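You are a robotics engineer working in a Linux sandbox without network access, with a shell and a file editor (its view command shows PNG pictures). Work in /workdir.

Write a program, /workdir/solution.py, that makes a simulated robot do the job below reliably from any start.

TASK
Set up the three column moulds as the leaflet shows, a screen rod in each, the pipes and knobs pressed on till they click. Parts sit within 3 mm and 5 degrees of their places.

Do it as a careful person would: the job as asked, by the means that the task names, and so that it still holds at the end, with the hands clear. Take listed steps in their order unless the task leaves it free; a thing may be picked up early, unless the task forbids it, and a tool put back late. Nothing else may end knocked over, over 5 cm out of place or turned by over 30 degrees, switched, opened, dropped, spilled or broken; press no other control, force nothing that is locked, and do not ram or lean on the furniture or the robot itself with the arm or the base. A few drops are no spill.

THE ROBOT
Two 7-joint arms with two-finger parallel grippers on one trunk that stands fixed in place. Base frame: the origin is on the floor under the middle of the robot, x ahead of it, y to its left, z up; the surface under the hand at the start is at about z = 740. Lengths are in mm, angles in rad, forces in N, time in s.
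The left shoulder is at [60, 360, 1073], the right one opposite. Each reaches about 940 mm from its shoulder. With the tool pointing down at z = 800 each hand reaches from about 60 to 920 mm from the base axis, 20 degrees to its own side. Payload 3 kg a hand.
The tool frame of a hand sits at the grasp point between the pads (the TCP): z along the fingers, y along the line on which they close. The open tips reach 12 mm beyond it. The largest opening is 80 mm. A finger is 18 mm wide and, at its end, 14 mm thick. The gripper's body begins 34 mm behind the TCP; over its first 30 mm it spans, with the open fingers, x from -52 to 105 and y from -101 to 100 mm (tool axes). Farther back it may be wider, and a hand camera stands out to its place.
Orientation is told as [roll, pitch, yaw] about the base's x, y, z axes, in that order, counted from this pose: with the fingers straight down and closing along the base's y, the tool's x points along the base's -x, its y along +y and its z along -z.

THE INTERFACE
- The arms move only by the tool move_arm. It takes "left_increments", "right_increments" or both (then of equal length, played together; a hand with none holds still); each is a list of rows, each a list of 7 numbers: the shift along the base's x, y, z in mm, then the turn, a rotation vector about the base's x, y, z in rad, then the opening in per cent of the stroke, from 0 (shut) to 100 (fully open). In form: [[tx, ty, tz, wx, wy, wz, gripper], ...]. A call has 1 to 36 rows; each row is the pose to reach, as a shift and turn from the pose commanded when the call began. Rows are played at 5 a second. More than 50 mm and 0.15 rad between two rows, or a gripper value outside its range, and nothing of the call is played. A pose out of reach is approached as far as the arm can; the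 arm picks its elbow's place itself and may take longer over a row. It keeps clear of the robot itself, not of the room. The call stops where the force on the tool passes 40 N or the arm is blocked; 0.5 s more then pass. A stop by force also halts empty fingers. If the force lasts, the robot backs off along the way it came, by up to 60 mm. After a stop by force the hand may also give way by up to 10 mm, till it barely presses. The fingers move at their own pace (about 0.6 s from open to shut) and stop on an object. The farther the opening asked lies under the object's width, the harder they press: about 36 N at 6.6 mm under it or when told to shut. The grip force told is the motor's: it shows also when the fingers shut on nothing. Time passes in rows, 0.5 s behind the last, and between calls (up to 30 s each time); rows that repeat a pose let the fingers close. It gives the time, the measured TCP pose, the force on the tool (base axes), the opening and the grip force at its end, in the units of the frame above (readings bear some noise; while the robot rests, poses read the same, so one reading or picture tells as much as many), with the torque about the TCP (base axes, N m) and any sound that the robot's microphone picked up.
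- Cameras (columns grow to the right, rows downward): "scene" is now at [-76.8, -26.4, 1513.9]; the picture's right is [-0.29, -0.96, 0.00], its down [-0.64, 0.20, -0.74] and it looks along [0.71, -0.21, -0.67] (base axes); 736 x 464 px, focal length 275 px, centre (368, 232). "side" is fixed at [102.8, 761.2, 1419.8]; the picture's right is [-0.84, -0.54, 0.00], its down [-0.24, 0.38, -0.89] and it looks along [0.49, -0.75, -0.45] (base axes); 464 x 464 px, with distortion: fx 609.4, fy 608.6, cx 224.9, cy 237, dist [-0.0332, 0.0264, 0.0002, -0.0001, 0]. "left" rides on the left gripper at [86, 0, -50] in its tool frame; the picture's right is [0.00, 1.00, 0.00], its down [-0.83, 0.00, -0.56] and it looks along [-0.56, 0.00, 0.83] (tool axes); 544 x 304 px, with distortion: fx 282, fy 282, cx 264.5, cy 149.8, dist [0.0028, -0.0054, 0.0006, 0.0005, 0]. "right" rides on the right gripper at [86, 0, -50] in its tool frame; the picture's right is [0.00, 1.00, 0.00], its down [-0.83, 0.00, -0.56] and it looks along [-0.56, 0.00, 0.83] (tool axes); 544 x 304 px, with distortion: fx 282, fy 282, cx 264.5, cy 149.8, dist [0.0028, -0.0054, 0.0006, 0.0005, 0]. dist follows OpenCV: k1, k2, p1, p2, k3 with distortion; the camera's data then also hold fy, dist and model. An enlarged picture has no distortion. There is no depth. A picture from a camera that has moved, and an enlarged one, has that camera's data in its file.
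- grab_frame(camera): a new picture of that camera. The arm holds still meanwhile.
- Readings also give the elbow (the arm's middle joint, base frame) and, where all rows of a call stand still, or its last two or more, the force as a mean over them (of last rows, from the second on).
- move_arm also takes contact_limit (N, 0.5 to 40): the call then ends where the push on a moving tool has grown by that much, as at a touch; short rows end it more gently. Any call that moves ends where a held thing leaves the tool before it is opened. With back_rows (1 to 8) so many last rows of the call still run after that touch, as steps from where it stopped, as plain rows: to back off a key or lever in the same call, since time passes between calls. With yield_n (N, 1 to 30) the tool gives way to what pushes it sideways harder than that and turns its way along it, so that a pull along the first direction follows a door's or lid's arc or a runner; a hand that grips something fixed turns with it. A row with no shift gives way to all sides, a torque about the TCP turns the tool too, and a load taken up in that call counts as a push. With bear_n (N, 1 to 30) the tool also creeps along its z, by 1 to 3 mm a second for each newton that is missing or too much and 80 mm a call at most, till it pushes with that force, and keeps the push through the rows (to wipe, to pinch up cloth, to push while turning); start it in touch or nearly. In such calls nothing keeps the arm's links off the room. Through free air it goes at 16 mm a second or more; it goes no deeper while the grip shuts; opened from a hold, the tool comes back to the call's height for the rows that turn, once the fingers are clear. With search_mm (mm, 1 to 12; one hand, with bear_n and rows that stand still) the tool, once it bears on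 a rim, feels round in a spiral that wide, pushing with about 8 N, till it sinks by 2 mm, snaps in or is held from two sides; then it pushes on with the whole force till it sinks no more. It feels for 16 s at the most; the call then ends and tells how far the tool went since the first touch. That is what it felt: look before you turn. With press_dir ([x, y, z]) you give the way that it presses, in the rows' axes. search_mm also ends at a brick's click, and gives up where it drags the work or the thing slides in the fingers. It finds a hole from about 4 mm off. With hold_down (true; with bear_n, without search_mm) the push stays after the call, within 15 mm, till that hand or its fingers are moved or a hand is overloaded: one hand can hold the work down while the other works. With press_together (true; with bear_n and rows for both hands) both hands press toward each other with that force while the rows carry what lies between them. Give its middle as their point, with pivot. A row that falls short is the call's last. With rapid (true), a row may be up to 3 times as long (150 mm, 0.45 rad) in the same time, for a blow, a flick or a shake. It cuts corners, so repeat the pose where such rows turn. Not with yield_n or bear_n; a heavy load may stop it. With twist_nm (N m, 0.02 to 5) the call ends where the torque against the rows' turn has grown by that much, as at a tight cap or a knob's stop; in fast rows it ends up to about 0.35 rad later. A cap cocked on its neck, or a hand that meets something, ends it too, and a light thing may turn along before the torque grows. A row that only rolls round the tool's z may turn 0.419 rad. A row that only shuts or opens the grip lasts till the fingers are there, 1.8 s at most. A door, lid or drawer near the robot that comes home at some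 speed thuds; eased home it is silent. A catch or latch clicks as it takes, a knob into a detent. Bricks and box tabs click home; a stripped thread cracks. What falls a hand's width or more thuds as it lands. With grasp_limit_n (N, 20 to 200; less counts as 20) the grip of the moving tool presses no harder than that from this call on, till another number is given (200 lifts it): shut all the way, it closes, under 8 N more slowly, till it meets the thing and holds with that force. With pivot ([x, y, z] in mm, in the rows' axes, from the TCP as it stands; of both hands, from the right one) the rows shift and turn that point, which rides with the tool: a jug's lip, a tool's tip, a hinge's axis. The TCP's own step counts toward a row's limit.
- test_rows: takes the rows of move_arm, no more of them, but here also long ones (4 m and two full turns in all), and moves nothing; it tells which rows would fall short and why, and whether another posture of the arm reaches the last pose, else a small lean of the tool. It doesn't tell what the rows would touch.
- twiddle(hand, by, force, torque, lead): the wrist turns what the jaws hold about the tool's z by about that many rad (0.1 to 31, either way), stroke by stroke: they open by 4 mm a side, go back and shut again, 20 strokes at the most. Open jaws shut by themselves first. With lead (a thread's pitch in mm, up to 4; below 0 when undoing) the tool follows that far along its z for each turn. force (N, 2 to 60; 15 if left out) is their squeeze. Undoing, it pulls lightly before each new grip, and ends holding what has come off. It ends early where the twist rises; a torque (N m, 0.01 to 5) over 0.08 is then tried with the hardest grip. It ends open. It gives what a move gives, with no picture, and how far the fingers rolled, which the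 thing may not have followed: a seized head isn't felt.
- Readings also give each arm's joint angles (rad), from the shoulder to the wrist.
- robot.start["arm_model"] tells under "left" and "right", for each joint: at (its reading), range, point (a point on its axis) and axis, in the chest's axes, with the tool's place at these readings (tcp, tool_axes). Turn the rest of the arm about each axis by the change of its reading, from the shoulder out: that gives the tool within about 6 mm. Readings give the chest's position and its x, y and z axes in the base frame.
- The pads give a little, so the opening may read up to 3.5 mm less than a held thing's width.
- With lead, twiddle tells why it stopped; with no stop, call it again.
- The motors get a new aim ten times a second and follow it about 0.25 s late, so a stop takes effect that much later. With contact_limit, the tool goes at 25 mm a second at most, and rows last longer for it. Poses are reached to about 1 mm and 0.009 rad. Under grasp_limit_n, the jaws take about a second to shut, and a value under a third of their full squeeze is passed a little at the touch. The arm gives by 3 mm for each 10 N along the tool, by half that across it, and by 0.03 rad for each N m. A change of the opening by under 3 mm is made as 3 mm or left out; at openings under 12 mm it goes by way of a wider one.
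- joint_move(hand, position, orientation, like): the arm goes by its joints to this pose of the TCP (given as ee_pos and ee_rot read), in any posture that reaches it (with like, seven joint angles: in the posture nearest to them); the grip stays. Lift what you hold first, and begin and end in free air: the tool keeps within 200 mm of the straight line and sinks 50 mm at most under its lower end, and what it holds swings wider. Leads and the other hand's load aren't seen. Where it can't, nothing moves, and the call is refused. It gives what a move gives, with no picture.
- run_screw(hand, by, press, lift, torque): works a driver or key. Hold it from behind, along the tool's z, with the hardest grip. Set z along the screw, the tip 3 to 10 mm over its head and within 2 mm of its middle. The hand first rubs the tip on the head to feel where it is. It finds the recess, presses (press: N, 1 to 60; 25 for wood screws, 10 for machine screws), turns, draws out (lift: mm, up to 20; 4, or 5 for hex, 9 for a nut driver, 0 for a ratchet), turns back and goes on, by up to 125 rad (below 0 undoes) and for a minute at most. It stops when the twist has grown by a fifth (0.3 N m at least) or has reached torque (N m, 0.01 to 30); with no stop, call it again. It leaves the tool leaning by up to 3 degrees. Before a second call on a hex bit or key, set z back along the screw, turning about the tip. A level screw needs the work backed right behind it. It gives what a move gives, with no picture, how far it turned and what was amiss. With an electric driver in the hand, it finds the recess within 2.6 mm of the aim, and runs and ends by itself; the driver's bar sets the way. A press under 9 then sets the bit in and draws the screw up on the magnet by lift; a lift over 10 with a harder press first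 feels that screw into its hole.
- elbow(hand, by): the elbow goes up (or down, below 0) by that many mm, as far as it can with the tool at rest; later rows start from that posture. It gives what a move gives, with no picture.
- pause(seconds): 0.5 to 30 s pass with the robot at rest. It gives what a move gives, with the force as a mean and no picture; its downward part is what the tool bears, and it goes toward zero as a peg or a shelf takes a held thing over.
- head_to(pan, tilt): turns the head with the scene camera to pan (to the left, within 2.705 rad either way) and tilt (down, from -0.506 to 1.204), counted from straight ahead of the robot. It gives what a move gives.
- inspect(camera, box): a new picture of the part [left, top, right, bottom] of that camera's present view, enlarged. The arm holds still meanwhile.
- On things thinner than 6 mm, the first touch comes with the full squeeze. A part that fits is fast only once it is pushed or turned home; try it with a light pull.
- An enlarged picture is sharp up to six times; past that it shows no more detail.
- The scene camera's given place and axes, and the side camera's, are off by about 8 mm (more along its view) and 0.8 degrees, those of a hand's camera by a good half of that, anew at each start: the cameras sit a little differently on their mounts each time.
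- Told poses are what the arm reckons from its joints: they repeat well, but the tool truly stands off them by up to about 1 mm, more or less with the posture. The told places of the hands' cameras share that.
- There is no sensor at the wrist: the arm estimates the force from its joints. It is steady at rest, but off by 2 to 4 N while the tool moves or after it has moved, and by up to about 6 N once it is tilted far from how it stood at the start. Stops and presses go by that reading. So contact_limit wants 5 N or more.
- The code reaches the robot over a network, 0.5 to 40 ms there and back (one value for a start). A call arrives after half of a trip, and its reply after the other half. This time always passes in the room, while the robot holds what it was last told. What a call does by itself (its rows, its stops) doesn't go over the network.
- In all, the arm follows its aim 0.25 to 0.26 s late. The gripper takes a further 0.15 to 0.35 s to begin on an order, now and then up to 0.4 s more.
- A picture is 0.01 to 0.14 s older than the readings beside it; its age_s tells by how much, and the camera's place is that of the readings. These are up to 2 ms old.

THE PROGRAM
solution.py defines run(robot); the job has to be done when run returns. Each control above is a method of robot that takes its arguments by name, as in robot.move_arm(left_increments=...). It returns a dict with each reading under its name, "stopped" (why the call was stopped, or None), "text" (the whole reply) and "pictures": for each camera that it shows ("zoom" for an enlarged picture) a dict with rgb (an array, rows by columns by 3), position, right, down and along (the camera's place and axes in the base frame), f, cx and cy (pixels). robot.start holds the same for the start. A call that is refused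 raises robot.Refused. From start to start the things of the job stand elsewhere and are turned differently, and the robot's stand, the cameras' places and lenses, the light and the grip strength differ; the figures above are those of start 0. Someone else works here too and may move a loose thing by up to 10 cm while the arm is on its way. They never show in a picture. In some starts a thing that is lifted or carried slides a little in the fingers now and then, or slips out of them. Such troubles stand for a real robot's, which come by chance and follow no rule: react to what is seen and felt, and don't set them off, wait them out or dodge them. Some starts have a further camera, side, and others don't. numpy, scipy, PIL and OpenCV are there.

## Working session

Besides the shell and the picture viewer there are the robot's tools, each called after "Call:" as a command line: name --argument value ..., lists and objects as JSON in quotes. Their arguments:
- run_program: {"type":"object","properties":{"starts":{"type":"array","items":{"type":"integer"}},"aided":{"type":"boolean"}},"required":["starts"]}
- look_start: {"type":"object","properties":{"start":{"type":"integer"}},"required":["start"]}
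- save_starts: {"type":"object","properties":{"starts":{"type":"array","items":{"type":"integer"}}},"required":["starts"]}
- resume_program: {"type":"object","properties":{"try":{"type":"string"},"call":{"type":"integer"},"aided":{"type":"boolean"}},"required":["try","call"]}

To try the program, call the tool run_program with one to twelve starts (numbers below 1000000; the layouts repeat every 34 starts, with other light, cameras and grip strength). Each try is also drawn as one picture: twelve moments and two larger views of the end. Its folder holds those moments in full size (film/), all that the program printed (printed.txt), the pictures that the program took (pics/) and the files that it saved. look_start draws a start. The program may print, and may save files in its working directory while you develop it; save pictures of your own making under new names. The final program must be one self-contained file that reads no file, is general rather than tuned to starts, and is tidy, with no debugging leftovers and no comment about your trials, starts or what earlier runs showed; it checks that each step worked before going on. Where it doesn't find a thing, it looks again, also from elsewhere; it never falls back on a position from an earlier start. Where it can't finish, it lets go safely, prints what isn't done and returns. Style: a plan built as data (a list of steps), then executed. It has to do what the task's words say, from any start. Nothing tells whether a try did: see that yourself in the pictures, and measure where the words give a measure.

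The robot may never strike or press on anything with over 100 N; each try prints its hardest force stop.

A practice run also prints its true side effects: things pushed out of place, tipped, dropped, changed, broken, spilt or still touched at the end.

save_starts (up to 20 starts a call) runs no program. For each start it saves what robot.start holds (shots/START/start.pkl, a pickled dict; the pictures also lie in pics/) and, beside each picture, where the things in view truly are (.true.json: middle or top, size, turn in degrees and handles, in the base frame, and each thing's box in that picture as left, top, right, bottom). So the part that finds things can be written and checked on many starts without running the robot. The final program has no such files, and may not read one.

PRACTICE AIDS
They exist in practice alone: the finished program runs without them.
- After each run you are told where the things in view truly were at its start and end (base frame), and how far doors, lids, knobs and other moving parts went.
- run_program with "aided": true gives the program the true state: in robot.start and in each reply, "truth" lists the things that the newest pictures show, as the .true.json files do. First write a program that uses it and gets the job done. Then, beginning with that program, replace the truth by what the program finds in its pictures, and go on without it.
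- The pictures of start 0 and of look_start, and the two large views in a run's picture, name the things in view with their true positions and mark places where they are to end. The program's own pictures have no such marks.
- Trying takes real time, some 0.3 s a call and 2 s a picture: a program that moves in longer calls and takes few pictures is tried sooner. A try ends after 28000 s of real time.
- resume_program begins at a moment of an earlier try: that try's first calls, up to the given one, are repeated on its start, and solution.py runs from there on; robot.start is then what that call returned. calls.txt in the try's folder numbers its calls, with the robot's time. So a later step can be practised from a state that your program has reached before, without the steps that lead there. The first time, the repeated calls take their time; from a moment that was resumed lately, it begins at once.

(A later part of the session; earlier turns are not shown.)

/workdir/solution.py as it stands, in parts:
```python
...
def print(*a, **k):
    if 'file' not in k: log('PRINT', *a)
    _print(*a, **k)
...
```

View /workdir/runs/057_start316/film.png

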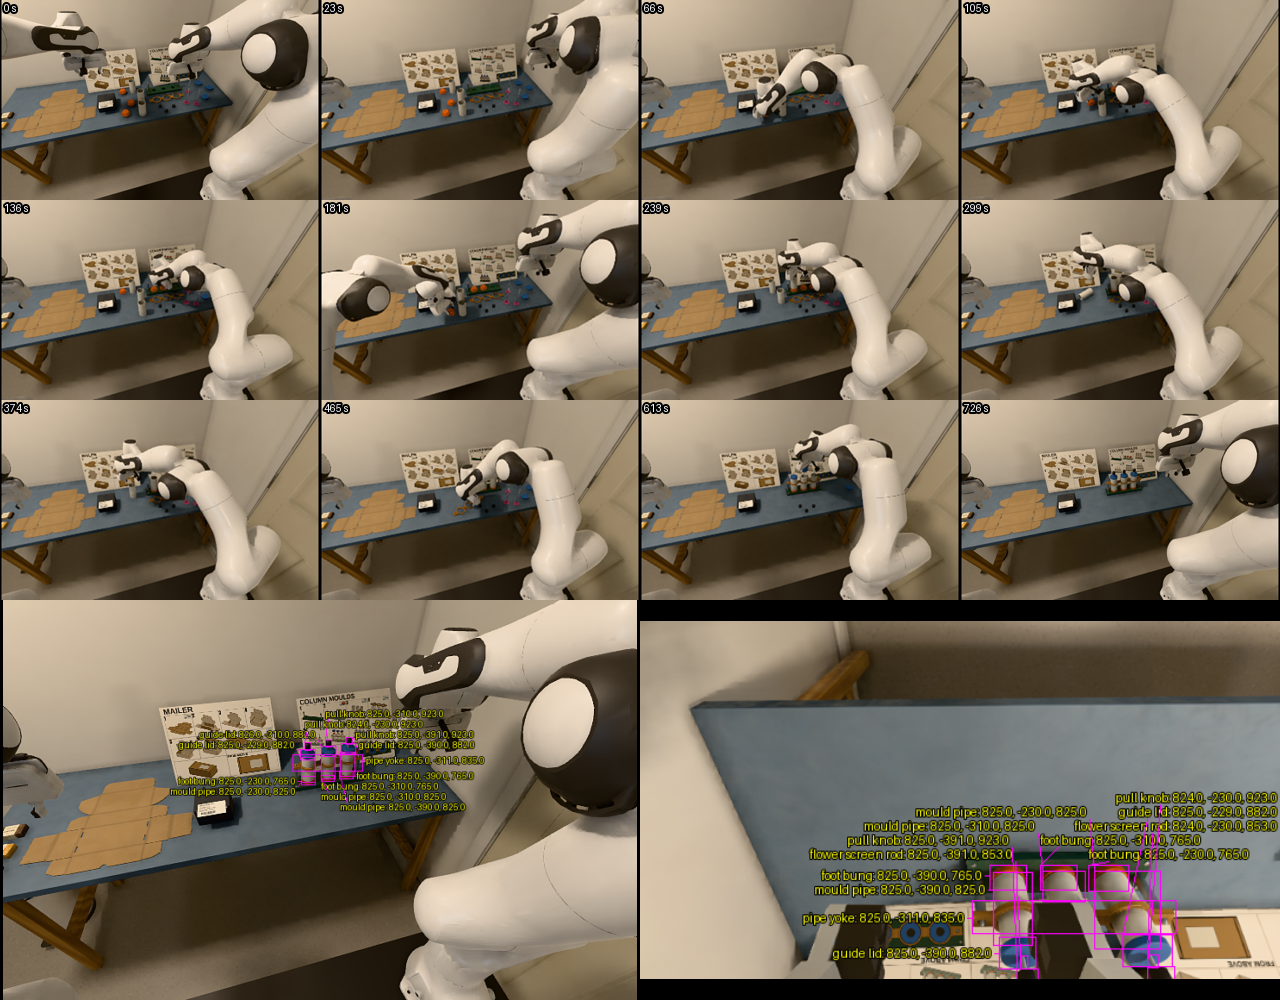

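```bash
cd /workdir && cat src/b_vision.py && python build.py final && awk 'length>100' solution.py && python - <<'E'
import ast,re,collections
s=open('/workdir/solution.py').read(); t=ast.parse(s)
names=set()
for n in ast.walk(t):
    if isinstance(n,(ast.FunctionDef,ast.ClassDef)): names.add(n.name)
    if isinstance(n,ast.Name) and isinstance(n.ctx,ast.Store): names.add(n.id)
    if isinstance(n,ast.Attribute) and isinstance(n.ctx,ast.Store): names.add(n.attr)
    if isinstance(n,ast.alias): names.add(n.asname or n.name)
    if isinstance(n,ast.arg): names.add(n.arg)
print([n for n in names if len(re.findall(r'\b%s\b'%n,s))<2])
print(re.findall(r'truth|open\(|pickle|imwrite|time\.',s))
E
python -m pyflakes solution.py 2>&1 | head
```

```text
# ---------------------------------------------------------------- vision

CELL = 2.0
XS, YS = np.arange(480, 1040, CELL), np.arange(-880, 320, CELL)
CELLS = np.stack(np.meshgrid(XS, YS, [0.0], indexing="ij"), -1)[:, :, 0].astype(np.float32)
Edges = namedtuple("Edges", "points slopes gaps weights clear metal")


class Match(namedtuple("Match", "seen share")):
    """How much of a thing's outline a view can judge, and the share of that which it shows."""

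    @property
    def merit(self):
        return self.seen * self.share


def fill(image, outline, value):
    corners = np.int32(np.clip(outline, -2e4, 2e4) * 16)
    cv2.fillConvexPoly(image, corners, value, shift=4)


def hull_of(pixels):
    return cv2.convexHull(np.float32(pixels), returnPoints=False)[:, 0]


def blot(size, hulls, holes):
    """The mask of some convex outlines, less what shows through both ends of each hole."""
    mask = np.zeros(size, np.uint8)
    for hull in hulls:
        fill(mask, hull, 1)
    for ends in holes:
        first, second = (blot(size, [end], ()) for end in ends)
        mask[cv2.erode(first & second, np.ones((2, 2))) > 0] = 0
    return mask


def sample(image, pixels):
    pixels = np.float32(np.clip(pixels, -1e4, 1e4))
    return cv2.remap(image, pixels[..., 0], pixels[..., 1], cv2.INTER_LINEAR,
                     borderMode=cv2.BORDER_REPLICATE)


class Camera:
    """What is learnt about a hand's camera: how it is off its told pose, and the bench's colour."""

    def __init__(self):
        self.error = np.eye(4)
        self.bench = None


class View:
    """A picture with the pose of the camera and of the fingers that show in it."""

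    def __init__(self, camera, picture, tool, opening):
        self.camera, self.tool = camera, tool
        self.f = picture["f"]
        self.centre = np.array([picture["cx"], picture["cy"]]) - 0.5
        rgb = np.ascontiguousarray(picture["rgb"])
        if picture.get("dist") is not None:
            lens = np.array([[self.f, 0, self.centre[0]], [0, self.f, self.centre[1]], [0, 0, 1]])
            maps = cv2.initUndistortRectifyMap(lens, np.array(picture["dist"], float), None, lens,
                                               rgb.shape[1::-1], cv2.CV_32FC2)[0]
            rgb = sample(rgb, maps)
        self.rgb, self.size = np.float32(rgb), rgb.shape[:2]
        axes = np.column_stack([picture[name] for name in ("right", "down", "along")])
        self.told = shift(*picture["position"]) @ spin(*turn_of(axes))
        self.fingers = [apply(tool, cuboid(*(np.add(span, (-1.5, 1.5)) for span in box)))
                        for box in finger_boxes(opening)]
        if camera.bench is None:
            camera.bench = self.bench_colour()
        self.bench = camera.bench
        a, b, v = self.colours(cv2.blur(self.rgb, (3, 3))[::3, ::3])
        bare = np.hypot(a, b) < 0.06
        if bare.mean() > 0.05:
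            self.bench = camera.bench * np.exp(np.clip(np.median(v[bare]), -0.4, 0.5))

    def pose(self):
        return self.told @ self.camera.error

    def project(self, points):
        """The pixels at which points show; those behind the camera land far outside."""
        local = apply(inv(self.pose()), points)
        return self.centre + self.f * local[..., :2] / np.maximum(local[..., 2:], 2.0)

    def ground(self, pixels, height):
        """The points at a height that show at some pixels."""
        pose, flat = self.pose(), (pixels - self.centre) / self.f
        rays = flat @ pose[:3, :2].T + pose[:3, 2]
        return pose[:3, 3] + rays * (height - pose[2, 3]) / np.minimum(rays[..., 2:], -0.01)

    def grain(self, thing):
        """The size of a pixel at a thing."""
        return norm(place_of(thing.pose) - place_of(self.pose())) / self.f

    def inside(self, pixels, margin=0):
        return ((pixels > margin) & (pixels < np.array(self.size[::-1]) - 1 - margin)).all(-1)

    def bench_colour(self):
        pixels = self.project(CELLS[40:180:3, ::3] + (0, 0, BENCH))
        colours = sample(cv2.blur(self.rgb, (3, 3)), pixels)[self.inside(pixels)]
        logs = np.log(colours + 6)
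        hues = logs[:, ::2] - logs[:, 1:2]
        crowd = cKDTree(hues).query_ball_point(hues, 0.04, return_length=True)
        return np.median(colours[norm(hues - hues[crowd.argmax()], axis=1) < 0.06], axis=0)

    def colours(self, rgb):
        red, green, blue = np.moveaxis(np.log((rgb + 6) / (self.bench + 6)), -1, 0)
        return red - green, blue - green, (red + green + blue) / 3

    def mask(self, thing, pieces):
        corners = [self.project(apply(thing.pose, piece)) for piece in pieces]
        holes = [[self.project(apply(thing.pose, end)) for end in ends]
                 for ends in thing.shape.bores]
        return blot(self.size, [pixels[hull_of(pixels)] for pixels in corners], holes)

    def cover(self, things):
        """For each pixel, the top height of the tallest piece or finger that shows in it."""
        tops = np.zeros(self.size, np.float32)
        for thing in things:
            if not self.inside(self.project(thing.cloud()[::7]), -30).any():
                continue
            pieces = [piece for piece, _ in thing.shape.pieces]
            for group in [pieces] if thing.shape.bores else [[piece] for piece in pieces]:
                top = apply(thing.pose, np.vstack(group))[:, 2].max()
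                np.maximum(tops, self.mask(thing, group) * np.float32(top), out=tops)
        for finger in self.fingers:
            pixels = self.project(finger)
            fill(tops, pixels[hull_of(pixels)], 1e4)
        return cv2.dilate(tops, np.ones((5, 5)))

    def outline(self, thing):
        """Yields the tint, points, pixels and outward normals of a thing's edges in this view."""
        shape, eye = thing.shape, place_of(self.pose())
        loops = []
        for piece, tint in shape.pieces:
            points = apply(thing.pose, piece)
            loops.append((points[hull_of(self.project(points))], 1, tint))
        loops += [(apply(thing.pose, end), -1, shape.tint) for ends in shape.bores for end in ends]
        for rim, side, facing in shape.rims:
            points = apply(thing.pose, rim)
            if facing * (eye - points[0]) @ thing.pose[:3, 2] > 0:
                loops.append((points, side, "bright"))
        own = self.mask(thing, [piece for piece, _ in shape.pieces])
        step = np.clip(5 * self.grain(thing), 0.6, 1.5) * (1 if shape.round else 1.6)
        groups = {}
        for loop, side, tint in loops:
            points = resample(loop, step)
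            pixels = self.project(points)
            ahead = np.roll(pixels, -1, 0) - np.roll(pixels, 1, 0)
            normals = ahead[:, ::-1] * (1, -1) / (norm(ahead, axis=1)[:, None] + 1e-9)
            normals *= side * np.sign(((pixels - pixels.mean(0)) * normals).sum())
            free = sample(own, (pixels + 2 * normals)[None])[0] == 0
            groups.setdefault(tint, []).append(
                np.c_[points, pixels, normals][free | (tint == "bright")])
        for tint, parts in groups.items():
            table = np.vstack(parts)
            if len(table):
                yield tint, table[:, :3], table[:, 3:5], table[:, 5:]

    def edges(self, thing, window, cover):
        """Looks for the thing's edges within a window (mm) of where its pose puts them."""
        to_camera, found, total = inv(self.pose()), [], 0
        for tint, points, pixels, normals in self.outline(thing):
            total += len(points) * (tint is not None)
            keep = self.inside(pixels, 4) & (sample(cover, pixels[None])[0] < points[:, 2] + 3)
            if not keep.any():
                continue
            points, pixels, normals = points[keep], pixels[keep], normals[keep]
            local = apply(to_camera, points)
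            grain = local[:, 2] / self.f
            gaps, weights, clear = self.search(pixels, normals, window / np.median(grain), tint)
            slopes = np.c_[normals, -(normals * local[:, :2]).sum(1) / local[:, 2]]
            metal = np.full(len(points), tint is None)
            found.append((points, slopes, gaps * grain, weights, clear, metal))
        if not found:
            return None, 0.0
        edges = Edges(*(np.concatenate(column) for column in zip(*found)))
        return edges, edges.clear.sum() / max(total, 1)

    def search(self, pixels, normals, window, tint):
        """The offset of the best edge along each normal, its weight, and whether it tells."""
        window = max(window, 1.5)
        steps = np.arange(-window - 4, window + 4.1, 0.5)
        lines = pixels[:, None] + steps[:, None] * normals[:, None]
        across = (normals[:, ::-1] * (1, -1))[:, None]
        profile = sum(sample(self.rgb, lines + k * across) for k in (-1, 0, 1)) / 3
        rise = 2 * norm(ndimage.gaussian_filter1d(profile, 1.6, axis=1, order=1), axis=2)
        contrast, clear = np.ones_like(rise), np.zeros(len(pixels), bool)
        if tint:
            level = ndimage.uniform_filter1d(TINTS[tint](*self.colours(profile)), 3, axis=1)
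            contrast = np.clip(np.roll(level, 5, 1) - np.roll(level, -5, 1), 0, 1)
            middle = len(steps) // 2
            clear = (level[:, middle + 5:].min(1) < 0.5) | (tint == "bright")
        before, after = np.roll(rise, 1, 1), np.roll(rise, -1, 1)
        peak = (rise >= before) & (rise > after) & (abs(steps) <= window + 1)
        merit = peak * np.sqrt(rise) * (contrast + 0.05) * np.exp(-0.5 * (steps / window) ** 2)
        best = np.arange(len(pixels)), merit.argmax(1)
        bend = np.minimum(before[best] - 2 * rise[best] + after[best], -1e-6)
        gaps = steps[best[1]] + np.clip(0.25 * (before[best] - after[best]) / bend, -0.5, 0.5)
        weights = peak[best] * ramp(rise[best], 1.0, 5.0) * ramp(contrast[best], 0.02, 0.3)
        return gaps, weights, clear | (weights > 0.5) & (tint is not None)

    def match(self, thing, others, metal=False):
        """How well a thing's coloured pieces, or else its metal ones, show where it is put."""
        near = max(0.7, 1.1 * self.grain(thing))
        cover = self.cover([other for other in others if other is not thing])
        edges, seen = self.edges(thing, near, cover)
        judged = [] if edges is None else edges.metal if metal else edges.clear
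        if np.sum(judged) < 12:
            return Match(0.0, 0.0)
        shows = (abs(edges.gaps) < near) & (edges.weights > 0.3)
        return Match(1.0 if metal else seen, shows[judged].mean())

    def unclaimed(self, tint, known):
        """The pixels that no known thing accounts for; warm tints stand out on the base too."""
        cover = self.cover(known)
        return (cover == 0) | (abs(cover - BENCH - PLATE) < 0.5) & (tint not in ("blue", "black"))

    def unknown(self, tint, known):
        """How far each unclaimed pixel has a tint."""
        return np.clip(2 * TINTS[tint](*self.colours(self.rgb)), 0, 1) * self.unclaimed(tint, known)

    def from_above(self, image, height):
        """An image of this view laid onto the grid of cells at a height, and where it is valid."""
        pixels = self.project(CELLS + np.float32((0, 0, height)))
        return sample(np.float32(image), pixels), self.inside(pixels)


def fit(views, things, others, spread, windows, frame=None, camera_spread=(0,) * 6):
    """Moves things, and the camera if it is given a spread, till the outlines lie on the edges.

    A spread tells how far each of three shifts and three turns is expected to be off, along the
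    base's axes at the thing's foot unless a frame is given.
    """
    camera, error = views[0].camera, views[0].camera.error
    starts = [thing.pose for thing in things]
    frames = [shift(*place_of(pose)) if frame is None else frame for pose in starts]
    scale = np.r_[camera_spread, np.tile(spread, len(things))]
    covers = {(view, thing): view.cover([other for other in others if other is not thing])
              for view in views for thing in things}
    state = np.zeros(len(scale))
    for window in windows:
        rows, gaps, weights = [], [], []
        for (view, thing), cover in covers.items():
            edges, _ = view.edges(thing, window, cover)
            if edges is None:
                continue
            k = things.index(thing)
            own = edges.slopes @ view.pose()[:3, :3].T @ frames[k][:3, :3]
            block = np.zeros((len(own), len(scale)))
            block[:, :3] = -edges.slopes
            block[:, 3:6] = -np.cross(apply(inv(view.pose()), edges.points), edges.slopes)
            block[:, 6 * k + 6:6 * k + 9] = own
            block[:, 6 * k + 9:6 * k + 12] = np.cross(apply(inv(frames[k]), edges.points), own)
            rows.append(block * scale)
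            gaps.append(edges.gaps)
            weights.append(edges.weights * np.where(edges.metal, 0.3, 1))
        if not rows:
            return
        rows, gaps, weights = np.vstack(rows), np.concatenate(gaps), np.concatenate(weights)
        step = np.zeros(len(scale))
        for slack in (1.0, 0.5, 0.3, 0.3):
            trust = 4 * weights / (1 + ((gaps - rows @ step) / (slack * window)) ** 2)
            trust /= max(1.0, window) ** 2
            step = np.linalg.solve(rows.T * trust @ rows + np.eye(len(scale)),
                                   rows.T * trust @ gaps - state)
        state += step
        moves = [shift(*move[:3]) @ spin(*move[3:]) for move in (state * scale).reshape(-1, 6)]
        camera.error = error @ moves[0]
        for thing, start, axes, move in zip(things, starts, frames, moves[1:]):
            thing.pose = axes @ move @ inv(axes) @ start


def template(shape, pose):
    """A filter that answers to the shape seen from above, with other colours round it."""
    half = int((norm(apply(pose, shape.cloud)[:, :2], axis=1).max() + 12) / CELL)

    def flat(points):
        return apply(pose, points)[:, 1::-1] / CELL + half

    pieces = [flat(piece) for piece, tint in shape.pieces if tint]
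    body = blot((2 * half + 1,) * 2, [piece[hull_of(piece)] for piece in pieces],
                [[flat(end) for end in ends] for ends in shape.bores])
    away = ndimage.distance_transform_edt(body == 0) * CELL
    border = (away > 3) & (away < 11)
    return np.float32(body / body.sum() - border / border.sum())


def candidates(view, shape, known, allowed=True, most=6):
    """Likely poses of a shape standing on the bench, the best first."""
    image, valid = view.from_above(view.unknown(shape.tint, known), BENCH + shape.level)
    image *= valid
    poses = [spin(z=yaw) for yaw in ([0] if shape.round else np.radians(np.arange(-90, 90, 4)))]
    scores = np.array([cv2.filter2D(image, -1, template(shape, pose)) for pose in poses])
    best, found = scores.max(0) * allowed, []
    while len(found) < most and best.max() > 0.15:
        i, j = np.unravel_index(best.argmax(), best.shape)
        found.append(shift(XS[i], YS[j], BENCH) @ poses[scores[:, i, j].argmax()])
        cv2.circle(best, (int(j), int(i)), int((20 if shape.round else 50) / CELL), 0, -1)
    return found


def centroid(mask):
    moments = cv2.moments(mask, binaryImage=True)
    return np.array([moments["m10"], moments["m01"]]) / moments["m00"]


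def explain(view, shape, level, patch, valid):
    """The poses, standing or fallen, in which a shape covers a patch of the picture best."""
    headings = np.linspace(0, 2 * np.pi, max(24, int(0.6 * np.ptp(shape.corners))), endpoint=False)
    centre, found = centroid(patch), []
    for tilt in (0, *shape.lies):
        rated = []
        for heading in headings[:1 if shape.round and tilt % np.pi == 0 else None]:
            thing = Thing(shape, shift(z=level) @ spin(z=heading) @ shape.lie(tilt))
            middle = apply(thing.pose, np.vstack(shape.body).mean(0))
            target, now = view.ground(centre, middle[2]), middle
            for _ in range(2):
                thing.pose = shift(*target - now) @ thing.pose
                mask = view.mask(thing, shape.body) & valid
                now = view.ground(centroid(mask), middle[2]) if mask.any() else target
            rated.append(((mask & patch).sum() / (mask | patch).sum(), thing.pose))
        rated.sort(key=lambda pair: -pair[0])
        found += rated[:20 if shape.metal else 4]
    best = max(overlap for overlap, _ in found)
    return [pose for overlap, pose in found if overlap > max(0.45, best - 0.2)]


def guesses(view, shape, level, known, valid):
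    """Poses on a level in which a shape would account for the patches of its colour in a view."""
    valid = np.uint8(valid & view.unclaimed(shape.tint, known))
    tinted = cv2.morphologyEx(np.uint8(view.unknown(shape.tint, known) > 0.5), cv2.MORPH_CLOSE,
                              np.ones((3, 3)))
    _, labels, stats, centres = cv2.connectedComponentsWithStats(tinted & valid)
    grains = norm(view.ground(centres, level) - place_of(view.pose()), axis=1) / view.f
    widths = np.sort(np.ptp(np.vstack(shape.body), axis=0))
    sizes = stats[:, cv2.CC_STAT_AREA] * grains ** 2 / (widths[1] * widths[2])
    return [pose for label in np.nonzero((sizes > 0.06) & (sizes < 2))[0] if label
            for pose in explain(view, shape, level, np.uint8(labels == label), valid)]
1823 lines
['run']
[]
python3.13: No module named pyflakes
```

```bash
cd /workdir && cp solution.py final_058.py && md5sum solution.py
```

```text
a316fc6519642d5bf082548f02050992  solution.py
```

Call:
run_program --starts '[318,319,320,321,322,323,324,325,326,327,328,329]'

```text
start 318: the program ran to its end; ended at 528 s after 350 calls; force stops 0; side effects: none; picture: runs/058_start318/film.png
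truly, at the start (base frame, mm): foot bung middle [618.0, -22.0, 757.0], turned -80.0 degrees; flower screen rod middle [608.0, -476.0, 811.0], turned -97.0 degrees; guide lid middle [651.0, -609.0, 750.0], turned -110.0 degrees; foot bung middle [757.0, 13.0, 757.0], turned -87.0 degrees; flower screen rod middle [759.0, -531.0, 811.0], turned -75.0 degrees; guide lid middle [745.0, -634.0, 750.0], turned -79.0 degrees; foot bung middle [836.0, 17.0, 757.0], turned -100.0 degrees; flower screen rod middle [826.0, -532.0, 811.0], turned -98.0 degrees; guide lid middle [834.0, -654.0, 750.0], turned -81.0 degrees; pipe yoke middle [726.0, -325.0, 745.0], turned -101.0 degrees; mould pipe middle [602.0, -158.0, 795.0], turned 23.0 degrees; pull knob middle [596.0, -229.0, 751.0], turned 8.0 degrees; mould pipe middle [704.0, -82.0, 795.0], turned 29.0 degrees; pull knob middle [593.0, -422.0, 751.0], turned 1.0 degrees; mould pipe middle [813.0, -71.0, 795.0], turned 11.0 degrees; pull knob middle [605.0, -349.0, 751.0], turned -24.0 degrees
truly, at the end (base frame, mm): foot bung middle [825.0, -230.0, 765.0], turned 42.0 degrees; flower screen rod middle [825.0, -231.0, 853.0], turned -82.0 degrees; guide lid middle [825.0, -389.0, 882.0], turned -167.0 degrees; foot bung middle [825.0, -310.0, 765.0], turned -140.0 degrees; flower screen rod middle [824.0, -310.0, 853.0], turned -58.0 degrees; guide lid middle [825.0, -231.0, 882.0], turned -69.0 degrees; foot bung middle [825.0, -389.0, 765.0], turned 142.0 degrees; flower screen rod middle [824.0, -389.0, 853.0], turned -69.0 degrees; guide lid middle [825.0, -310.0, 882.0], turned -27.0 degrees; pipe yoke middle [825.0, -311.0, 835.0], turned -90.0 degrees; mould pipe middle [825.0, -389.0, 825.0], turned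 -33.0 degrees; pull knob middle [825.0, -231.0, 923.0], turned 1.0 degrees; mould pipe middle [825.0, -310.0, 825.0], turned 60.0 degrees; pull knob middle [824.0, -389.0, 923.0], turned 9.0 degrees; mould pipe middle [825.0, -230.0, 825.0], turned 15.0 degrees; pull knob middle [824.0, -310.0, 923.0], turned -61.0 degrees

start 319: the program ran to its end; ended at 524 s after 347 calls; force stops 0; side effects: none; picture: runs/058_start319/film.png
truly, at the start (base frame, mm): foot bung middle [607.0, 0.0, 757.0], turned -82.0 degrees; flower screen rod middle [611.0, -457.0, 811.0], turned -59.0 degrees; guide lid middle [641.0, -665.0, 750.0], turned -90.0 degrees; foot bung middle [689.0, 22.0, 757.0], turned -81.0 degrees; flower screen rod middle [717.0, -493.0, 811.0], turned -91.0 degrees; guide lid middle [755.0, -588.0, 750.0], turned -82.0 degrees; foot bung middle [831.0, -8.0, 757.0], turned -123.0 degrees; flower screen rod middle [808.0, -490.0, 811.0], turned -105.0 degrees; guide lid middle [832.0, -656.0, 750.0], turned -88.0 degrees; pipe yoke middle [712.0, -313.0, 745.0], turned -89.0 degrees; mould pipe middle [624.0, -147.0, 795.0], turned 9.0 degrees; pull knob middle [685.0, -134.0, 751.0], turned 23.0 degrees; mould pipe middle [749.0, -115.0, 795.0], turned 1.0 degrees; pull knob middle [610.0, -295.0, 751.0], turned -9.0 degrees; mould pipe middle [828.0, -124.0, 795.0], turned 0.0 degrees; pull knob middle [604.0, -342.0, 751.0], turned 31.0 degrees
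truly, at the end (base frame, mm): foot bung middle [825.0, -230.0, 765.0], turned -88.0 degrees; flower screen rod middle [824.0, -231.0, 853.0], turned -44.0 degrees; guide lid middle [825.0, -390.0, 882.0], turned -77.0 degrees; foot bung middle [825.0, -310.0, 765.0], turned -115.0 degrees; flower screen rod middle [824.0, -309.0, 853.0], turned -81.0 degrees; guide lid middle [825.0, -310.0, 882.0], turned -93.0 degrees; foot bung middle [825.0, -390.0, 765.0], turned -153.0 degrees; flower screen rod middle [824.0, -390.0, 853.0], turned -167.0 degrees; guide lid middle [825.0, -231.0, 882.0], turned -45.0 degrees; pipe yoke middle [825.0, -311.0, 835.0], turned -90.0 degrees; mould pipe middle [825.0, -230.0, 825.0], turned 28.0 degrees; pull knob middle [824.0, -231.0, 923.0], turned 15.0 degrees; mould pipe middle [825.0, -310.0, 825.0], turned 53.0 degrees; pull knob middle [824.0, -310.0, 923.0], turned -76.0 degrees; mould pipe middle [825.0, -390.0, 825.0], turned -18.0 degrees; pull knob middle [824.0, -390.0, 923.0], turned 26.0 degrees

start 320: the program ran to its end; ended at 766 s after 458 calls; force stops 0; side effects: none; picture: runs/058_start320/film.png
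truly, at the start (base frame, mm): foot bung middle [604.0, -1.0, 757.0], turned -91.0 degrees; flower screen rod middle [634.0, -522.0, 811.0], turned -98.0 degrees; guide lid middle [615.0, -607.0, 750.0], turned -64.0 degrees; foot bung middle [714.0, -24.0, 757.0], turned -82.0 degrees; flower screen rod middle [735.0, -520.0, 811.0], turned -90.0 degrees; guide lid middle [735.0, -603.0, 750.0], turned -114.0 degrees; foot bung middle [869.0, 22.0, 757.0], turned -63.0 degrees; flower screen rod middle [820.0, -483.0, 811.0], turned -113.0 degrees; guide lid middle [824.0, -630.0, 750.0], turned -68.0 degrees; pipe yoke middle [703.0, -337.0, 745.0], turned -101.0 degrees; mould pipe middle [601.0, -150.0, 795.0], turned 6.0 degrees; pull knob middle [611.0, -229.0, 751.0], turned -12.0 degrees; mould pipe middle [692.0, -127.0, 795.0], turned -5.0 degrees; pull knob middle [582.0, -314.0, 751.0], turned -7.0 degrees; mould pipe middle [840.0, -114.0, 795.0], turned 6.0 degrees; pull knob middle [595.0, -437.0, 751.0], turned -25.0 degrees
truly, at the end (base frame, mm): foot bung middle [825.0, -230.0, 765.0], turned -83.0 degrees; flower screen rod middle [824.0, -230.0, 853.0], turned -74.0 degrees; guide lid middle [824.0, -390.0, 882.0], turned -119.0 degrees; foot bung middle [825.0, -311.0, 765.0], turned -83.0 degrees; flower screen rod middle [825.0, -311.0, 853.0], turned -77.0 degrees; guide lid middle [825.0, -311.0, 882.0], turned -119.0 degrees; foot bung middle [824.0, -390.0, 765.0], turned -14.0 degrees; flower screen rod middle [823.0, -390.0, 853.0], turned -23.0 degrees; guide lid middle [824.0, -230.0, 882.0], turned -51.0 degrees; pipe yoke middle [824.0, -311.0, 835.0], turned -90.0 degrees; mould pipe middle [825.0, -230.0, 825.0], turned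 23.0 degrees; pull knob middle [824.0, -230.0, 923.0], turned -17.0 degrees; mould pipe middle [825.0, -311.0, 825.0], turned 46.0 degrees; pull knob middle [823.0, -390.0, 923.0], turned -14.0 degrees; mould pipe middle [824.0, -390.0, 825.0], turned 20.0 degrees; pull knob middle [825.0, -311.0, 923.0], turned -10.0 degrees
Trying again, as the bung left the fingers.
Trying again, as a part is not where it was.
Trying again, as the bung left the fingers.
Trying again, as the bung left the fingers.
Trying again, as the bung left the fingers.

start 321: the program ran to its end; ended at 535 s after 360 calls; force stops 0; side effects: none; picture: runs/058_start321/film.png
truly, at the start (base frame, mm): foot bung middle [613.0, 1.0, 757.0], turned -87.0 degrees; flower screen rod middle [643.0, -505.0, 811.0], turned -107.0 degrees; guide lid middle [634.0, -591.0, 750.0], turned -77.0 degrees; foot bung middle [743.0, -6.0, 757.0], turned -72.0 degrees; flower screen rod middle [734.0, -492.0, 811.0], turned -95.0 degrees; guide lid middle [724.0, -646.0, 750.0], turned -66.0 degrees; foot bung middle [840.0, 18.0, 757.0], turned -92.0 degrees; flower screen rod middle [809.0, -511.0, 811.0], turned -70.0 degrees; guide lid middle [829.0, -623.0, 750.0], turned -65.0 degrees; pipe yoke middle [742.0, -312.0, 745.0], turned -90.0 degrees; mould pipe middle [618.0, -190.0, 795.0], turned -17.0 degrees; pull knob middle [646.0, -261.0, 751.0], turned 5.0 degrees; mould pipe middle [718.0, -119.0, 795.0], turned 21.0 degrees; pull knob middle [589.0, -266.0, 751.0], turned 12.0 degrees; mould pipe middle [869.0, -90.0, 795.0], turned -13.0 degrees; pull knob middle [595.0, -314.0, 751.0], turned -26.0 degrees
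truly, at the end (base frame, mm): foot bung middle [824.0, -229.0, 765.0], turned -80.0 degrees; flower screen rod middle [824.0, -230.0, 853.0], turned -86.0 degrees; guide lid middle [825.0, -389.0, 882.0], turned -130.0 degrees; foot bung middle [825.0, -311.0, 765.0], turned -151.0 degrees; flower screen rod middle [824.0, -311.0, 853.0], turned -87.0 degrees; guide lid middle [825.0, -311.0, 882.0], turned -39.0 degrees; foot bung middle [825.0, -390.0, 765.0], turned -106.0 degrees; flower screen rod middle [824.0, -389.0, 853.0], turned -34.0 degrees; guide lid middle [824.0, -230.0, 882.0], turned -1.0 degrees; pipe yoke middle [825.0, -310.0, 835.0], turned -90.0 degrees; mould pipe middle [825.0, -311.0, 825.0], turned 24.0 degrees; pull knob middle [824.0, -230.0, 923.0], turned 1.0 degrees; mould pipe middle [824.0, -229.0, 825.0], turned 51.0 degrees; pull knob middle [824.0, -311.0, 923.0], turned -60.0 degrees; mould pipe middle [825.0, -390.0, 825.0], turned 55.0 degrees; pull knob middle [824.0, -389.0, 923.0], turned -31.0 degrees

start 322: the program ran to its end; ended at 595 s after 389 calls; force stops 0; side effects: none; picture: runs/058_start322/film.png
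truly, at the start (base frame, mm): foot bung middle [655.0, 12.0, 757.0], turned -71.0 degrees; flower screen rod middle [626.0, -460.0, 811.0], turned -110.0 degrees; guide lid middle [637.0, -630.0, 750.0], turned -107.0 degrees; foot bung middle [736.0, 25.0, 757.0], turned -92.0 degrees; flower screen rod middle [689.0, -527.0, 811.0], turned -93.0 degrees; guide lid middle [747.0, -600.0, 750.0], turned -97.0 degrees; foot bung middle [874.0, -1.0, 757.0], turned -104.0 degrees; flower screen rod middle [857.0, -520.0, 811.0], turned -92.0 degrees; guide lid middle [852.0, -611.0, 750.0], turned -104.0 degrees; pipe yoke middle [740.0, -321.0, 745.0], turned -84.0 degrees; mould pipe middle [621.0, -72.0, 795.0], turned -8.0 degrees; pull knob middle [598.0, -263.0, 751.0], turned 21.0 degrees; mould pipe middle [712.0, -103.0, 795.0], turned 18.0 degrees; pull knob middle [663.0, -329.0, 751.0], turned -15.0 degrees; mould pipe middle [804.0, -105.0, 795.0], turned -30.0 degrees; pull knob middle [594.0, -335.0, 751.0], turned -24.0 degrees
truly, at the end (base frame, mm): foot bung middle [825.0, -310.0, 765.0], turned 43.0 degrees; flower screen rod middle [825.0, -231.0, 853.0], turned -94.0 degrees; guide lid middle [826.0, -231.0, 882.0], turned -106.0 degrees; foot bung middle [826.0, -230.0, 765.0], turned -114.0 degrees; flower screen rod middle [824.0, -310.0, 853.0], turned -71.0 degrees; guide lid middle [824.0, -310.0, 882.0], turned -78.0 degrees; foot bung middle [825.0, -389.0, 765.0], turned -142.0 degrees; flower screen rod middle [824.0, -389.0, 853.0], turned -61.0 degrees; guide lid middle [824.0, -390.0, 882.0], turned -133.0 degrees; pipe yoke middle [825.0, -310.0, 835.0], turned -90.0 degrees; mould pipe middle [825.0, -310.0, 825.0],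 turned 14.0 degrees; pull knob middle [824.0, -310.0, 923.0], turned -17.0 degrees; mould pipe middle [826.0, -230.0, 825.0], turned 44.0 degrees; pull knob middle [825.0, -231.0, 923.0], turned -13.0 degrees; mould pipe middle [825.0, -389.0, 825.0], turned -41.0 degrees; pull knob middle [824.0, -389.0, 923.0], turned -21.0 degrees
Trying again, as the yoke left the fingers.

start 323: the program ran to its end; ended at 550 s after 359 calls; force stops 0; side effects: none; picture: runs/058_start323/film.png
truly, at the start (base frame, mm): foot bung middle [603.0, -22.0, 757.0], turned -78.0 degrees; flower screen rod middle [618.0, -471.0, 811.0], turned -68.0 degrees; guide lid middle [747.0, -693.0, 750.0], turned -74.0 degrees; foot bung middle [734.0, -11.0, 757.0], turned -88.0 degrees; flower screen rod middle [708.0, -523.0, 811.0], turned -90.0 degrees; guide lid middle [753.0, -592.0, 750.0], turned -86.0 degrees; foot bung middle [815.0, 20.0, 757.0], turned -96.0 degrees; flower screen rod middle [862.0, -514.0, 811.0], turned -96.0 degrees; guide lid middle [855.0, -623.0, 750.0], turned -102.0 degrees; pipe yoke middle [705.0, -333.0, 745.0], turned -87.0 degrees; mould pipe middle [622.0, -136.0, 795.0], turned 29.0 degrees; pull knob middle [615.0, -234.0, 751.0], turned 24.0 degrees; mould pipe middle [725.0, -96.0, 795.0], turned 11.0 degrees; pull knob middle [601.0, -322.0, 751.0], turned -5.0 degrees; mould pipe middle [813.0, -128.0, 795.0], turned -35.0 degrees; pull knob middle [611.0, -394.0, 751.0], turned 27.0 degrees
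truly, at the end (base frame, mm): foot bung middle [825.0, -230.0, 765.0], turned -5.0 degrees; flower screen rod middle [824.0, -230.0, 853.0], turned -51.0 degrees; guide lid middle [824.0, -310.0, 882.0], turned 23.0 degrees; foot bung middle [824.0, -310.0, 765.0], turned -130.0 degrees; flower screen rod middle [824.0, -311.0, 853.0], turned -75.0 degrees; guide lid middle [824.0, -230.0, 882.0], turned -87.0 degrees; foot bung middle [825.0, -390.0, 765.0], turned -110.0 degrees; flower screen rod middle [824.0, -390.0, 853.0], turned -74.0 degrees; guide lid middle [825.0, -390.0, 882.0], turned -124.0 degrees; pipe yoke middle [824.0, -310.0, 835.0], turned -90.0 degrees; mould pipe middle [825.0, -230.0, 825.0], turned 54.0 degrees; pull knob middle [824.0, -230.0, 923.0], turned 17.0 degrees; mould pipe middle [824.0, -310.0, 825.0], turned 51.0 degrees; pull knob middle [824.0, -390.0, 923.0], turned -11.0 degrees; mould pipe middle [825.0, -390.0, 825.0], turned -53.0 degrees; pull knob middle [824.0, -311.0, 923.0], turned 71.0 degrees

start 324: the program ran to its end; ended at 494 s after 338 calls; force stops 0; side effects: none; picture: runs/058_start324/film.png
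truly, at the start (base frame, mm): foot bung middle [605.0, 15.0, 757.0], turned -102.0 degrees; flower screen rod middle [665.0, -487.0, 811.0], turned -116.0 degrees; guide lid middle [607.0, -611.0, 750.0], turned -105.0 degrees; foot bung middle [693.0, 2.0, 757.0], turned -78.0 degrees; flower screen rod middle [756.0, -514.0, 811.0], turned -60.0 degrees; guide lid middle [700.0, -617.0, 750.0], turned -88.0 degrees; foot bung middle [797.0, -10.0, 757.0], turned -57.0 degrees; flower screen rod middle [881.0, -563.0, 811.0], turned -101.0 degrees; guide lid middle [807.0, -597.0, 750.0], turned -104.0 degrees; pipe yoke middle [740.0, -295.0, 745.0], turned -83.0 degrees; mould pipe middle [598.0, -139.0, 795.0], turned 9.0 degrees; pull knob middle [621.0, -199.0, 751.0], turned 11.0 degrees; mould pipe middle [703.0, -100.0, 795.0], turned 28.0 degrees; pull knob middle [624.0, -246.0, 751.0], turned 3.0 degrees; mould pipe middle [879.0, -117.0, 795.0], turned -20.0 degrees; pull knob middle [641.0, -415.0, 751.0], turned 4.0 degrees
truly, at the end (base frame, mm): foot bung middle [825.0, -231.0, 765.0], turned -59.0 degrees; flower screen rod middle [825.0, -231.0, 853.0], turned -94.0 degrees; guide lid middle [825.0, -390.0, 882.0], turned -157.0 degrees; foot bung middle [825.0, -310.0, 765.0], turned -94.0 degrees; flower screen rod middle [824.0, -310.0, 853.0], turned -68.0 degrees; guide lid middle [825.0, -231.0, 882.0], turned -87.0 degrees; foot bung middle [825.0, -390.0, 765.0], turned 173.0 degrees; flower screen rod middle [824.0, -389.0, 853.0], turned -93.0 degrees; guide lid middle [825.0, -310.0, 882.0], turned -51.0 degrees; pipe yoke middle [824.0, -311.0, 835.0], turned -90.0 degrees; mould pipe middle [825.0, -231.0, 825.0], turned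 35.0 degrees; pull knob middle [824.0, -310.0, 923.0], turned -65.0 degrees; mould pipe middle [825.0, -310.0, 825.0], turned 66.0 degrees; pull knob middle [824.0, -389.0, 923.0], turned -11.0 degrees; mould pipe middle [825.0, -390.0, 825.0], turned 34.0 degrees; pull knob middle [825.0, -231.0, 923.0], turned 16.0 degrees

start 325: the program ran to its end; ended at 774 s after 516 calls; force stops 0; side effects: none; picture: runs/058_start325/film.png
truly, at the start (base frame, mm): foot bung middle [617.0, 26.0, 757.0], turned -62.0 degrees; flower screen rod middle [624.0, -449.0, 811.0], turned -93.0 degrees; guide lid middle [641.0, -595.0, 750.0], turned -98.0 degrees; foot bung middle [716.0, 10.0, 757.0], turned -59.0 degrees; flower screen rod middle [750.0, -525.0, 811.0], turned -113.0 degrees; guide lid middle [730.0, -609.0, 750.0], turned -102.0 degrees; foot bung middle [861.0, 11.0, 757.0], turned -117.0 degrees; flower screen rod middle [841.0, -511.0, 811.0], turned -83.0 degrees; guide lid middle [837.0, -658.0, 750.0], turned -69.0 degrees; pipe yoke middle [702.0, -338.0, 745.0], turned -90.0 degrees; mould pipe middle [619.0, -141.0, 795.0], turned -22.0 degrees; pull knob middle [621.0, -262.0, 751.0], turned 13.0 degrees; mould pipe middle [701.0, -113.0, 795.0], turned -1.0 degrees; pull knob middle [592.0, -221.0, 751.0], turned 6.0 degrees; mould pipe middle [773.0, -80.0, 795.0], turned 2.0 degrees; pull knob middle [608.0, -350.0, 751.0], turned 14.0 degrees
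truly, at the end (base frame, mm): foot bung middle [825.0, -230.0, 765.0], turned -55.0 degrees; flower screen rod middle [825.0, -230.0, 853.0], turned -77.0 degrees; guide lid middle [825.0, -390.0, 882.0], turned -158.0 degrees; foot bung middle [824.0, -311.0, 765.0], turned 78.0 degrees; flower screen rod middle [824.0, -311.0, 853.0], turned -105.0 degrees; guide lid middle [825.0, -230.0, 882.0], turned -96.0 degrees; foot bung middle [825.0, -390.0, 765.0], turned 119.0 degrees; flower screen rod middle [825.0, -390.0, 853.0], turned -49.0 degrees; guide lid middle [825.0, -311.0, 882.0], turned -8.0 degrees; pipe yoke middle [825.0, -311.0, 835.0], turned -90.0 degrees; mould pipe middle [825.0, -390.0, 825.0], turned -71.0 degrees; pull knob middle [824.0, -311.0, 923.0], turned 61.0 degrees; mould pipe middle [825.0, -230.0, 825.0], turned 39.0 degrees; pull knob middle [825.0, -390.0, 923.0], turned -6.0 degrees; mould pipe middle [824.0, -311.0, 825.0], turned -30.0 degrees; pull knob middle [825.0, -230.0, 923.0], turned 22.0 degrees
Trying again, as a part is not where it was.
Trying again, as the lid left the fingers.

start 326: the program ran to its end; ended at 553 s after 370 calls; force stops 0; side effects: none; picture: runs/058_start326/film.png
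truly, at the start (base frame, mm): foot bung middle [655.0, -13.0, 757.0], turned -69.0 degrees; flower screen rod middle [626.0, -433.0, 811.0], turned -83.0 degrees; guide lid middle [612.0, -648.0, 750.0], turned -114.0 degrees; foot bung middle [750.0, 2.0, 757.0], turned -88.0 degrees; flower screen rod middle [714.0, -520.0, 811.0], turned -91.0 degrees; guide lid middle [726.0, -619.0, 750.0], turned -105.0 degrees; foot bung middle [853.0, 34.0, 757.0], turned -95.0 degrees; flower screen rod middle [846.0, -486.0, 811.0], turned -82.0 degrees; guide lid middle [842.0, -620.0, 750.0], turned -83.0 degrees; pipe yoke middle [741.0, -287.0, 745.0], turned -88.0 degrees; mould pipe middle [630.0, -190.0, 795.0], turned 3.0 degrees; pull knob middle [658.0, -347.0, 751.0], turned 13.0 degrees; mould pipe middle [666.0, -97.0, 795.0], turned 20.0 degrees; pull knob middle [653.0, -249.0, 751.0], turned 2.0 degrees; mould pipe middle [835.0, -106.0, 795.0], turned 27.0 degrees; pull knob middle [592.0, -355.0, 751.0], turned -22.0 degrees
truly, at the end (base frame, mm): foot bung middle [825.0, -310.0, 765.0], turned -140.0 degrees; flower screen rod middle [825.0, -229.0, 853.0], turned -66.0 degrees; guide lid middle [825.0, -391.0, 882.0], turned -53.0 degrees; foot bung middle [825.0, -230.0, 765.0], turned -128.0 degrees; flower screen rod middle [825.0, -311.0, 853.0], turned -75.0 degrees; guide lid middle [825.0, -229.0, 882.0], turned -117.0 degrees; foot bung middle [825.0, -390.0, 765.0], turned -102.0 degrees; flower screen rod middle [824.0, -391.0, 853.0], turned -35.0 degrees; guide lid middle [825.0, -310.0, 882.0], turned -30.0 degrees; pipe yoke middle [825.0, -309.0, 835.0], turned -90.0 degrees; mould pipe middle [825.0, -310.0, 825.0], turned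 44.0 degrees; pull knob middle [825.0, -229.0, 923.0], turned 20.0 degrees; mould pipe middle [825.0, -230.0, 825.0], turned 47.0 degrees; pull knob middle [825.0, -311.0, 923.0], turned 3.0 degrees; mould pipe middle [825.0, -390.0, 825.0], turned 28.0 degrees; pull knob middle [824.0, -391.0, 923.0], turned -22.0 degrees
Trying again, as a part is not where it was.

start 327: the program ran to its end; ended at 589 s after 377 calls; force stops 0; side effects: none; picture: runs/058_start327/film.png
truly, at the start (base frame, mm): foot bung middle [633.0, 10.0, 757.0], turned -70.0 degrees; flower screen rod middle [609.0, -478.0, 811.0], turned -81.0 degrees; guide lid middle [621.0, -585.0, 750.0], turned -90.0 degrees; foot bung middle [746.0, -23.0, 757.0], turned -82.0 degrees; flower screen rod middle [765.0, -519.0, 811.0], turned -88.0 degrees; guide lid middle [705.0, -595.0, 750.0], turned -73.0 degrees; foot bung middle [873.0, 8.0, 757.0], turned -68.0 degrees; flower screen rod middle [873.0, -474.0, 811.0], turned -100.0 degrees; guide lid middle [878.0, -633.0, 750.0], turned -78.0 degrees; pipe yoke middle [692.0, -315.0, 745.0], turned -94.0 degrees; mould pipe middle [617.0, -101.0, 795.0], turned -24.0 degrees; pull knob middle [610.0, -187.0, 751.0], turned 9.0 degrees; mould pipe middle [711.0, -104.0, 795.0], turned 9.0 degrees; pull knob middle [597.0, -301.0, 751.0], turned 6.0 degrees; mould pipe middle [823.0, -120.0, 795.0], turned 24.0 degrees; pull knob middle [603.0, -375.0, 751.0], turned 5.0 degrees
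truly, at the end (base frame, mm): foot bung middle [824.0, -231.0, 765.0], turned 55.0 degrees; flower screen rod middle [823.0, -231.0, 853.0], turned -59.0 degrees; guide lid middle [824.0, -310.0, 882.0], turned -98.0 degrees; foot bung middle [825.0, -310.0, 765.0], turned 30.0 degrees; flower screen rod middle [823.0, -310.0, 853.0], turned -89.0 degrees; guide lid middle [824.0, -230.0, 882.0], turned -26.0 degrees; foot bung middle [825.0, -389.0, 765.0], turned -180.0 degrees; flower screen rod middle [824.0, -389.0, 853.0], turned -79.0 degrees; guide lid middle [825.0, -389.0, 882.0], turned -109.0 degrees; pipe yoke middle [824.0, -311.0, 835.0], turned -90.0 degrees; mould pipe middle [825.0, -310.0, 825.0], turned 7.0 degrees; pull knob middle [823.0, -231.0, 923.0], turned 0.0 degrees; mould pipe middle [824.0, -231.0, 825.0], turned 42.0 degrees; pull knob middle [824.0, -389.0, 923.0], turned -1.0 degrees; mould pipe middle [825.0, -389.0, 825.0], turned 14.0 degrees; pull knob middle [823.0, -310.0, 923.0], turned 41.0 degrees
Trying again, as the pipe left the fingers.
Trying again, as the lid left the fingers.

start 328: the program ran to its end; ended at 577 s after 384 calls; force stops 0; side effects: none; picture: runs/058_start328/film.png
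truly, at the start (base frame, mm): foot bung middle [621.0, -26.0, 757.0], turned -99.0 degrees; flower screen rod middle [627.0, -487.0, 811.0], turned -100.0 degrees; guide lid middle [640.0, -639.0, 750.0], turned -64.0 degrees; foot bung middle [743.0, 7.0, 757.0], turned -89.0 degrees; flower screen rod middle [718.0, -544.0, 811.0], turned -85.0 degrees; guide lid middle [745.0, -650.0, 750.0], turned -122.0 degrees; foot bung middle [870.0, 40.0, 757.0], turned -102.0 degrees; flower screen rod middle [834.0, -558.0, 811.0], turned -62.0 degrees; guide lid middle [872.0, -651.0, 750.0], turned -70.0 degrees; pipe yoke middle [741.0, -316.0, 745.0], turned -82.0 degrees; mould pipe middle [615.0, -147.0, 795.0], turned 2.0 degrees; pull knob middle [594.0, -204.0, 751.0], turned 27.0 degrees; mould pipe middle [742.0, -125.0, 795.0], turned -1.0 degrees; pull knob middle [662.0, -429.0, 751.0], turned -3.0 degrees; mould pipe middle [855.0, -80.0, 795.0], turned 15.0 degrees; pull knob middle [614.0, -410.0, 751.0], turned -4.0 degrees
truly, at the end (base frame, mm): foot bung middle [825.0, -230.0, 765.0], turned -14.0 degrees; flower screen rod middle [824.0, -231.0, 853.0], turned -75.0 degrees; guide lid middle [825.0, -231.0, 882.0], turned -65.0 degrees; foot bung middle [824.0, -311.0, 765.0], turned -168.0 degrees; flower screen rod middle [824.0, -311.0, 853.0], turned -62.0 degrees; guide lid middle [824.0, -311.0, 882.0], turned -84.0 degrees; foot bung middle [825.0, -390.0, 765.0], turned -136.0 degrees; flower screen rod middle [824.0, -390.0, 853.0], turned -49.0 degrees; guide lid middle [824.0, -390.0, 882.0], turned -97.0 degrees; pipe yoke middle [824.0, -310.0, 835.0], turned -90.0 degrees; mould pipe middle [825.0, -230.0, 825.0], turned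 27.0 degrees; pull knob middle [824.0, -231.0, 923.0], turned 22.0 degrees; mould pipe middle [824.0, -311.0, 825.0], turned 64.0 degrees; pull knob middle [824.0, -311.0, 923.0], turned 7.0 degrees; mould pipe middle [825.0, -390.0, 825.0], turned -90.0 degrees; pull knob middle [824.0, -390.0, 923.0], turned -2.0 degrees

start 329: the program ran to its end; ended at 565 s after 359 calls; force stops 0; side effects: none; picture: runs/058_start329/film.png
truly, at the start (base frame, mm): foot bung middle [602.0, 13.0, 757.0], turned -89.0 degrees; flower screen rod middle [611.0, -505.0, 811.0], turned -97.0 degrees; guide lid middle [642.0, -651.0, 750.0], turned -124.0 degrees; foot bung middle [720.0, -18.0, 757.0], turned -90.0 degrees; flower screen rod middle [694.0, -524.0, 811.0], turned -73.0 degrees; guide lid middle [758.0, -649.0, 750.0], turned -91.0 degrees; foot bung middle [856.0, 30.0, 757.0], turned -112.0 degrees; flower screen rod middle [771.0, -561.0, 811.0], turned -74.0 degrees; guide lid middle [854.0, -636.0, 750.0], turned -76.0 degrees; pipe yoke middle [746.0, -339.0, 745.0], turned -91.0 degrees; mould pipe middle [642.0, -86.0, 795.0], turned 6.0 degrees; pull knob middle [630.0, -262.0, 751.0], turned 25.0 degrees; mould pipe middle [720.0, -105.0, 795.0], turned -5.0 degrees; pull knob middle [680.0, -382.0, 751.0], turned 30.0 degrees; mould pipe middle [864.0, -78.0, 795.0], turned 19.0 degrees; pull knob middle [656.0, -314.0, 751.0], turned 12.0 degrees
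truly, at the end (base frame, mm): foot bung middle [825.0, -230.0, 765.0], turned -27.0 degrees; flower screen rod middle [824.0, -230.0, 853.0], turned -73.0 degrees; guide lid middle [824.0, -310.0, 882.0], turned -108.0 degrees; foot bung middle [824.0, -310.0, 765.0], turned 79.0 degrees; flower screen rod middle [824.0, -310.0, 853.0], turned -59.0 degrees; guide lid middle [825.0, -230.0, 882.0], turned -16.0 degrees; foot bung middle [825.0, -389.0, 765.0], turned 143.0 degrees; flower screen rod middle [825.0, -390.0, 853.0], turned -59.0 degrees; guide lid middle [826.0, -390.0, 882.0], turned -100.0 degrees; pipe yoke middle [824.0, -310.0, 835.0], turned -90.0 degrees; mould pipe middle [824.0, -310.0, 825.0], turned 43.0 degrees; pull knob middle [825.0, -390.0, 923.0], turned 18.0 degrees; mould pipe middle [825.0, -230.0, 825.0], turned 33.0 degrees; pull knob middle [824.0, -230.0, 923.0], turned 62.0 degrees; mould pipe middle [825.0, -389.0, 825.0], turned 44.0 degrees; pull knob middle [824.0, -310.0, 923.0], turned 51.0 degrees
```

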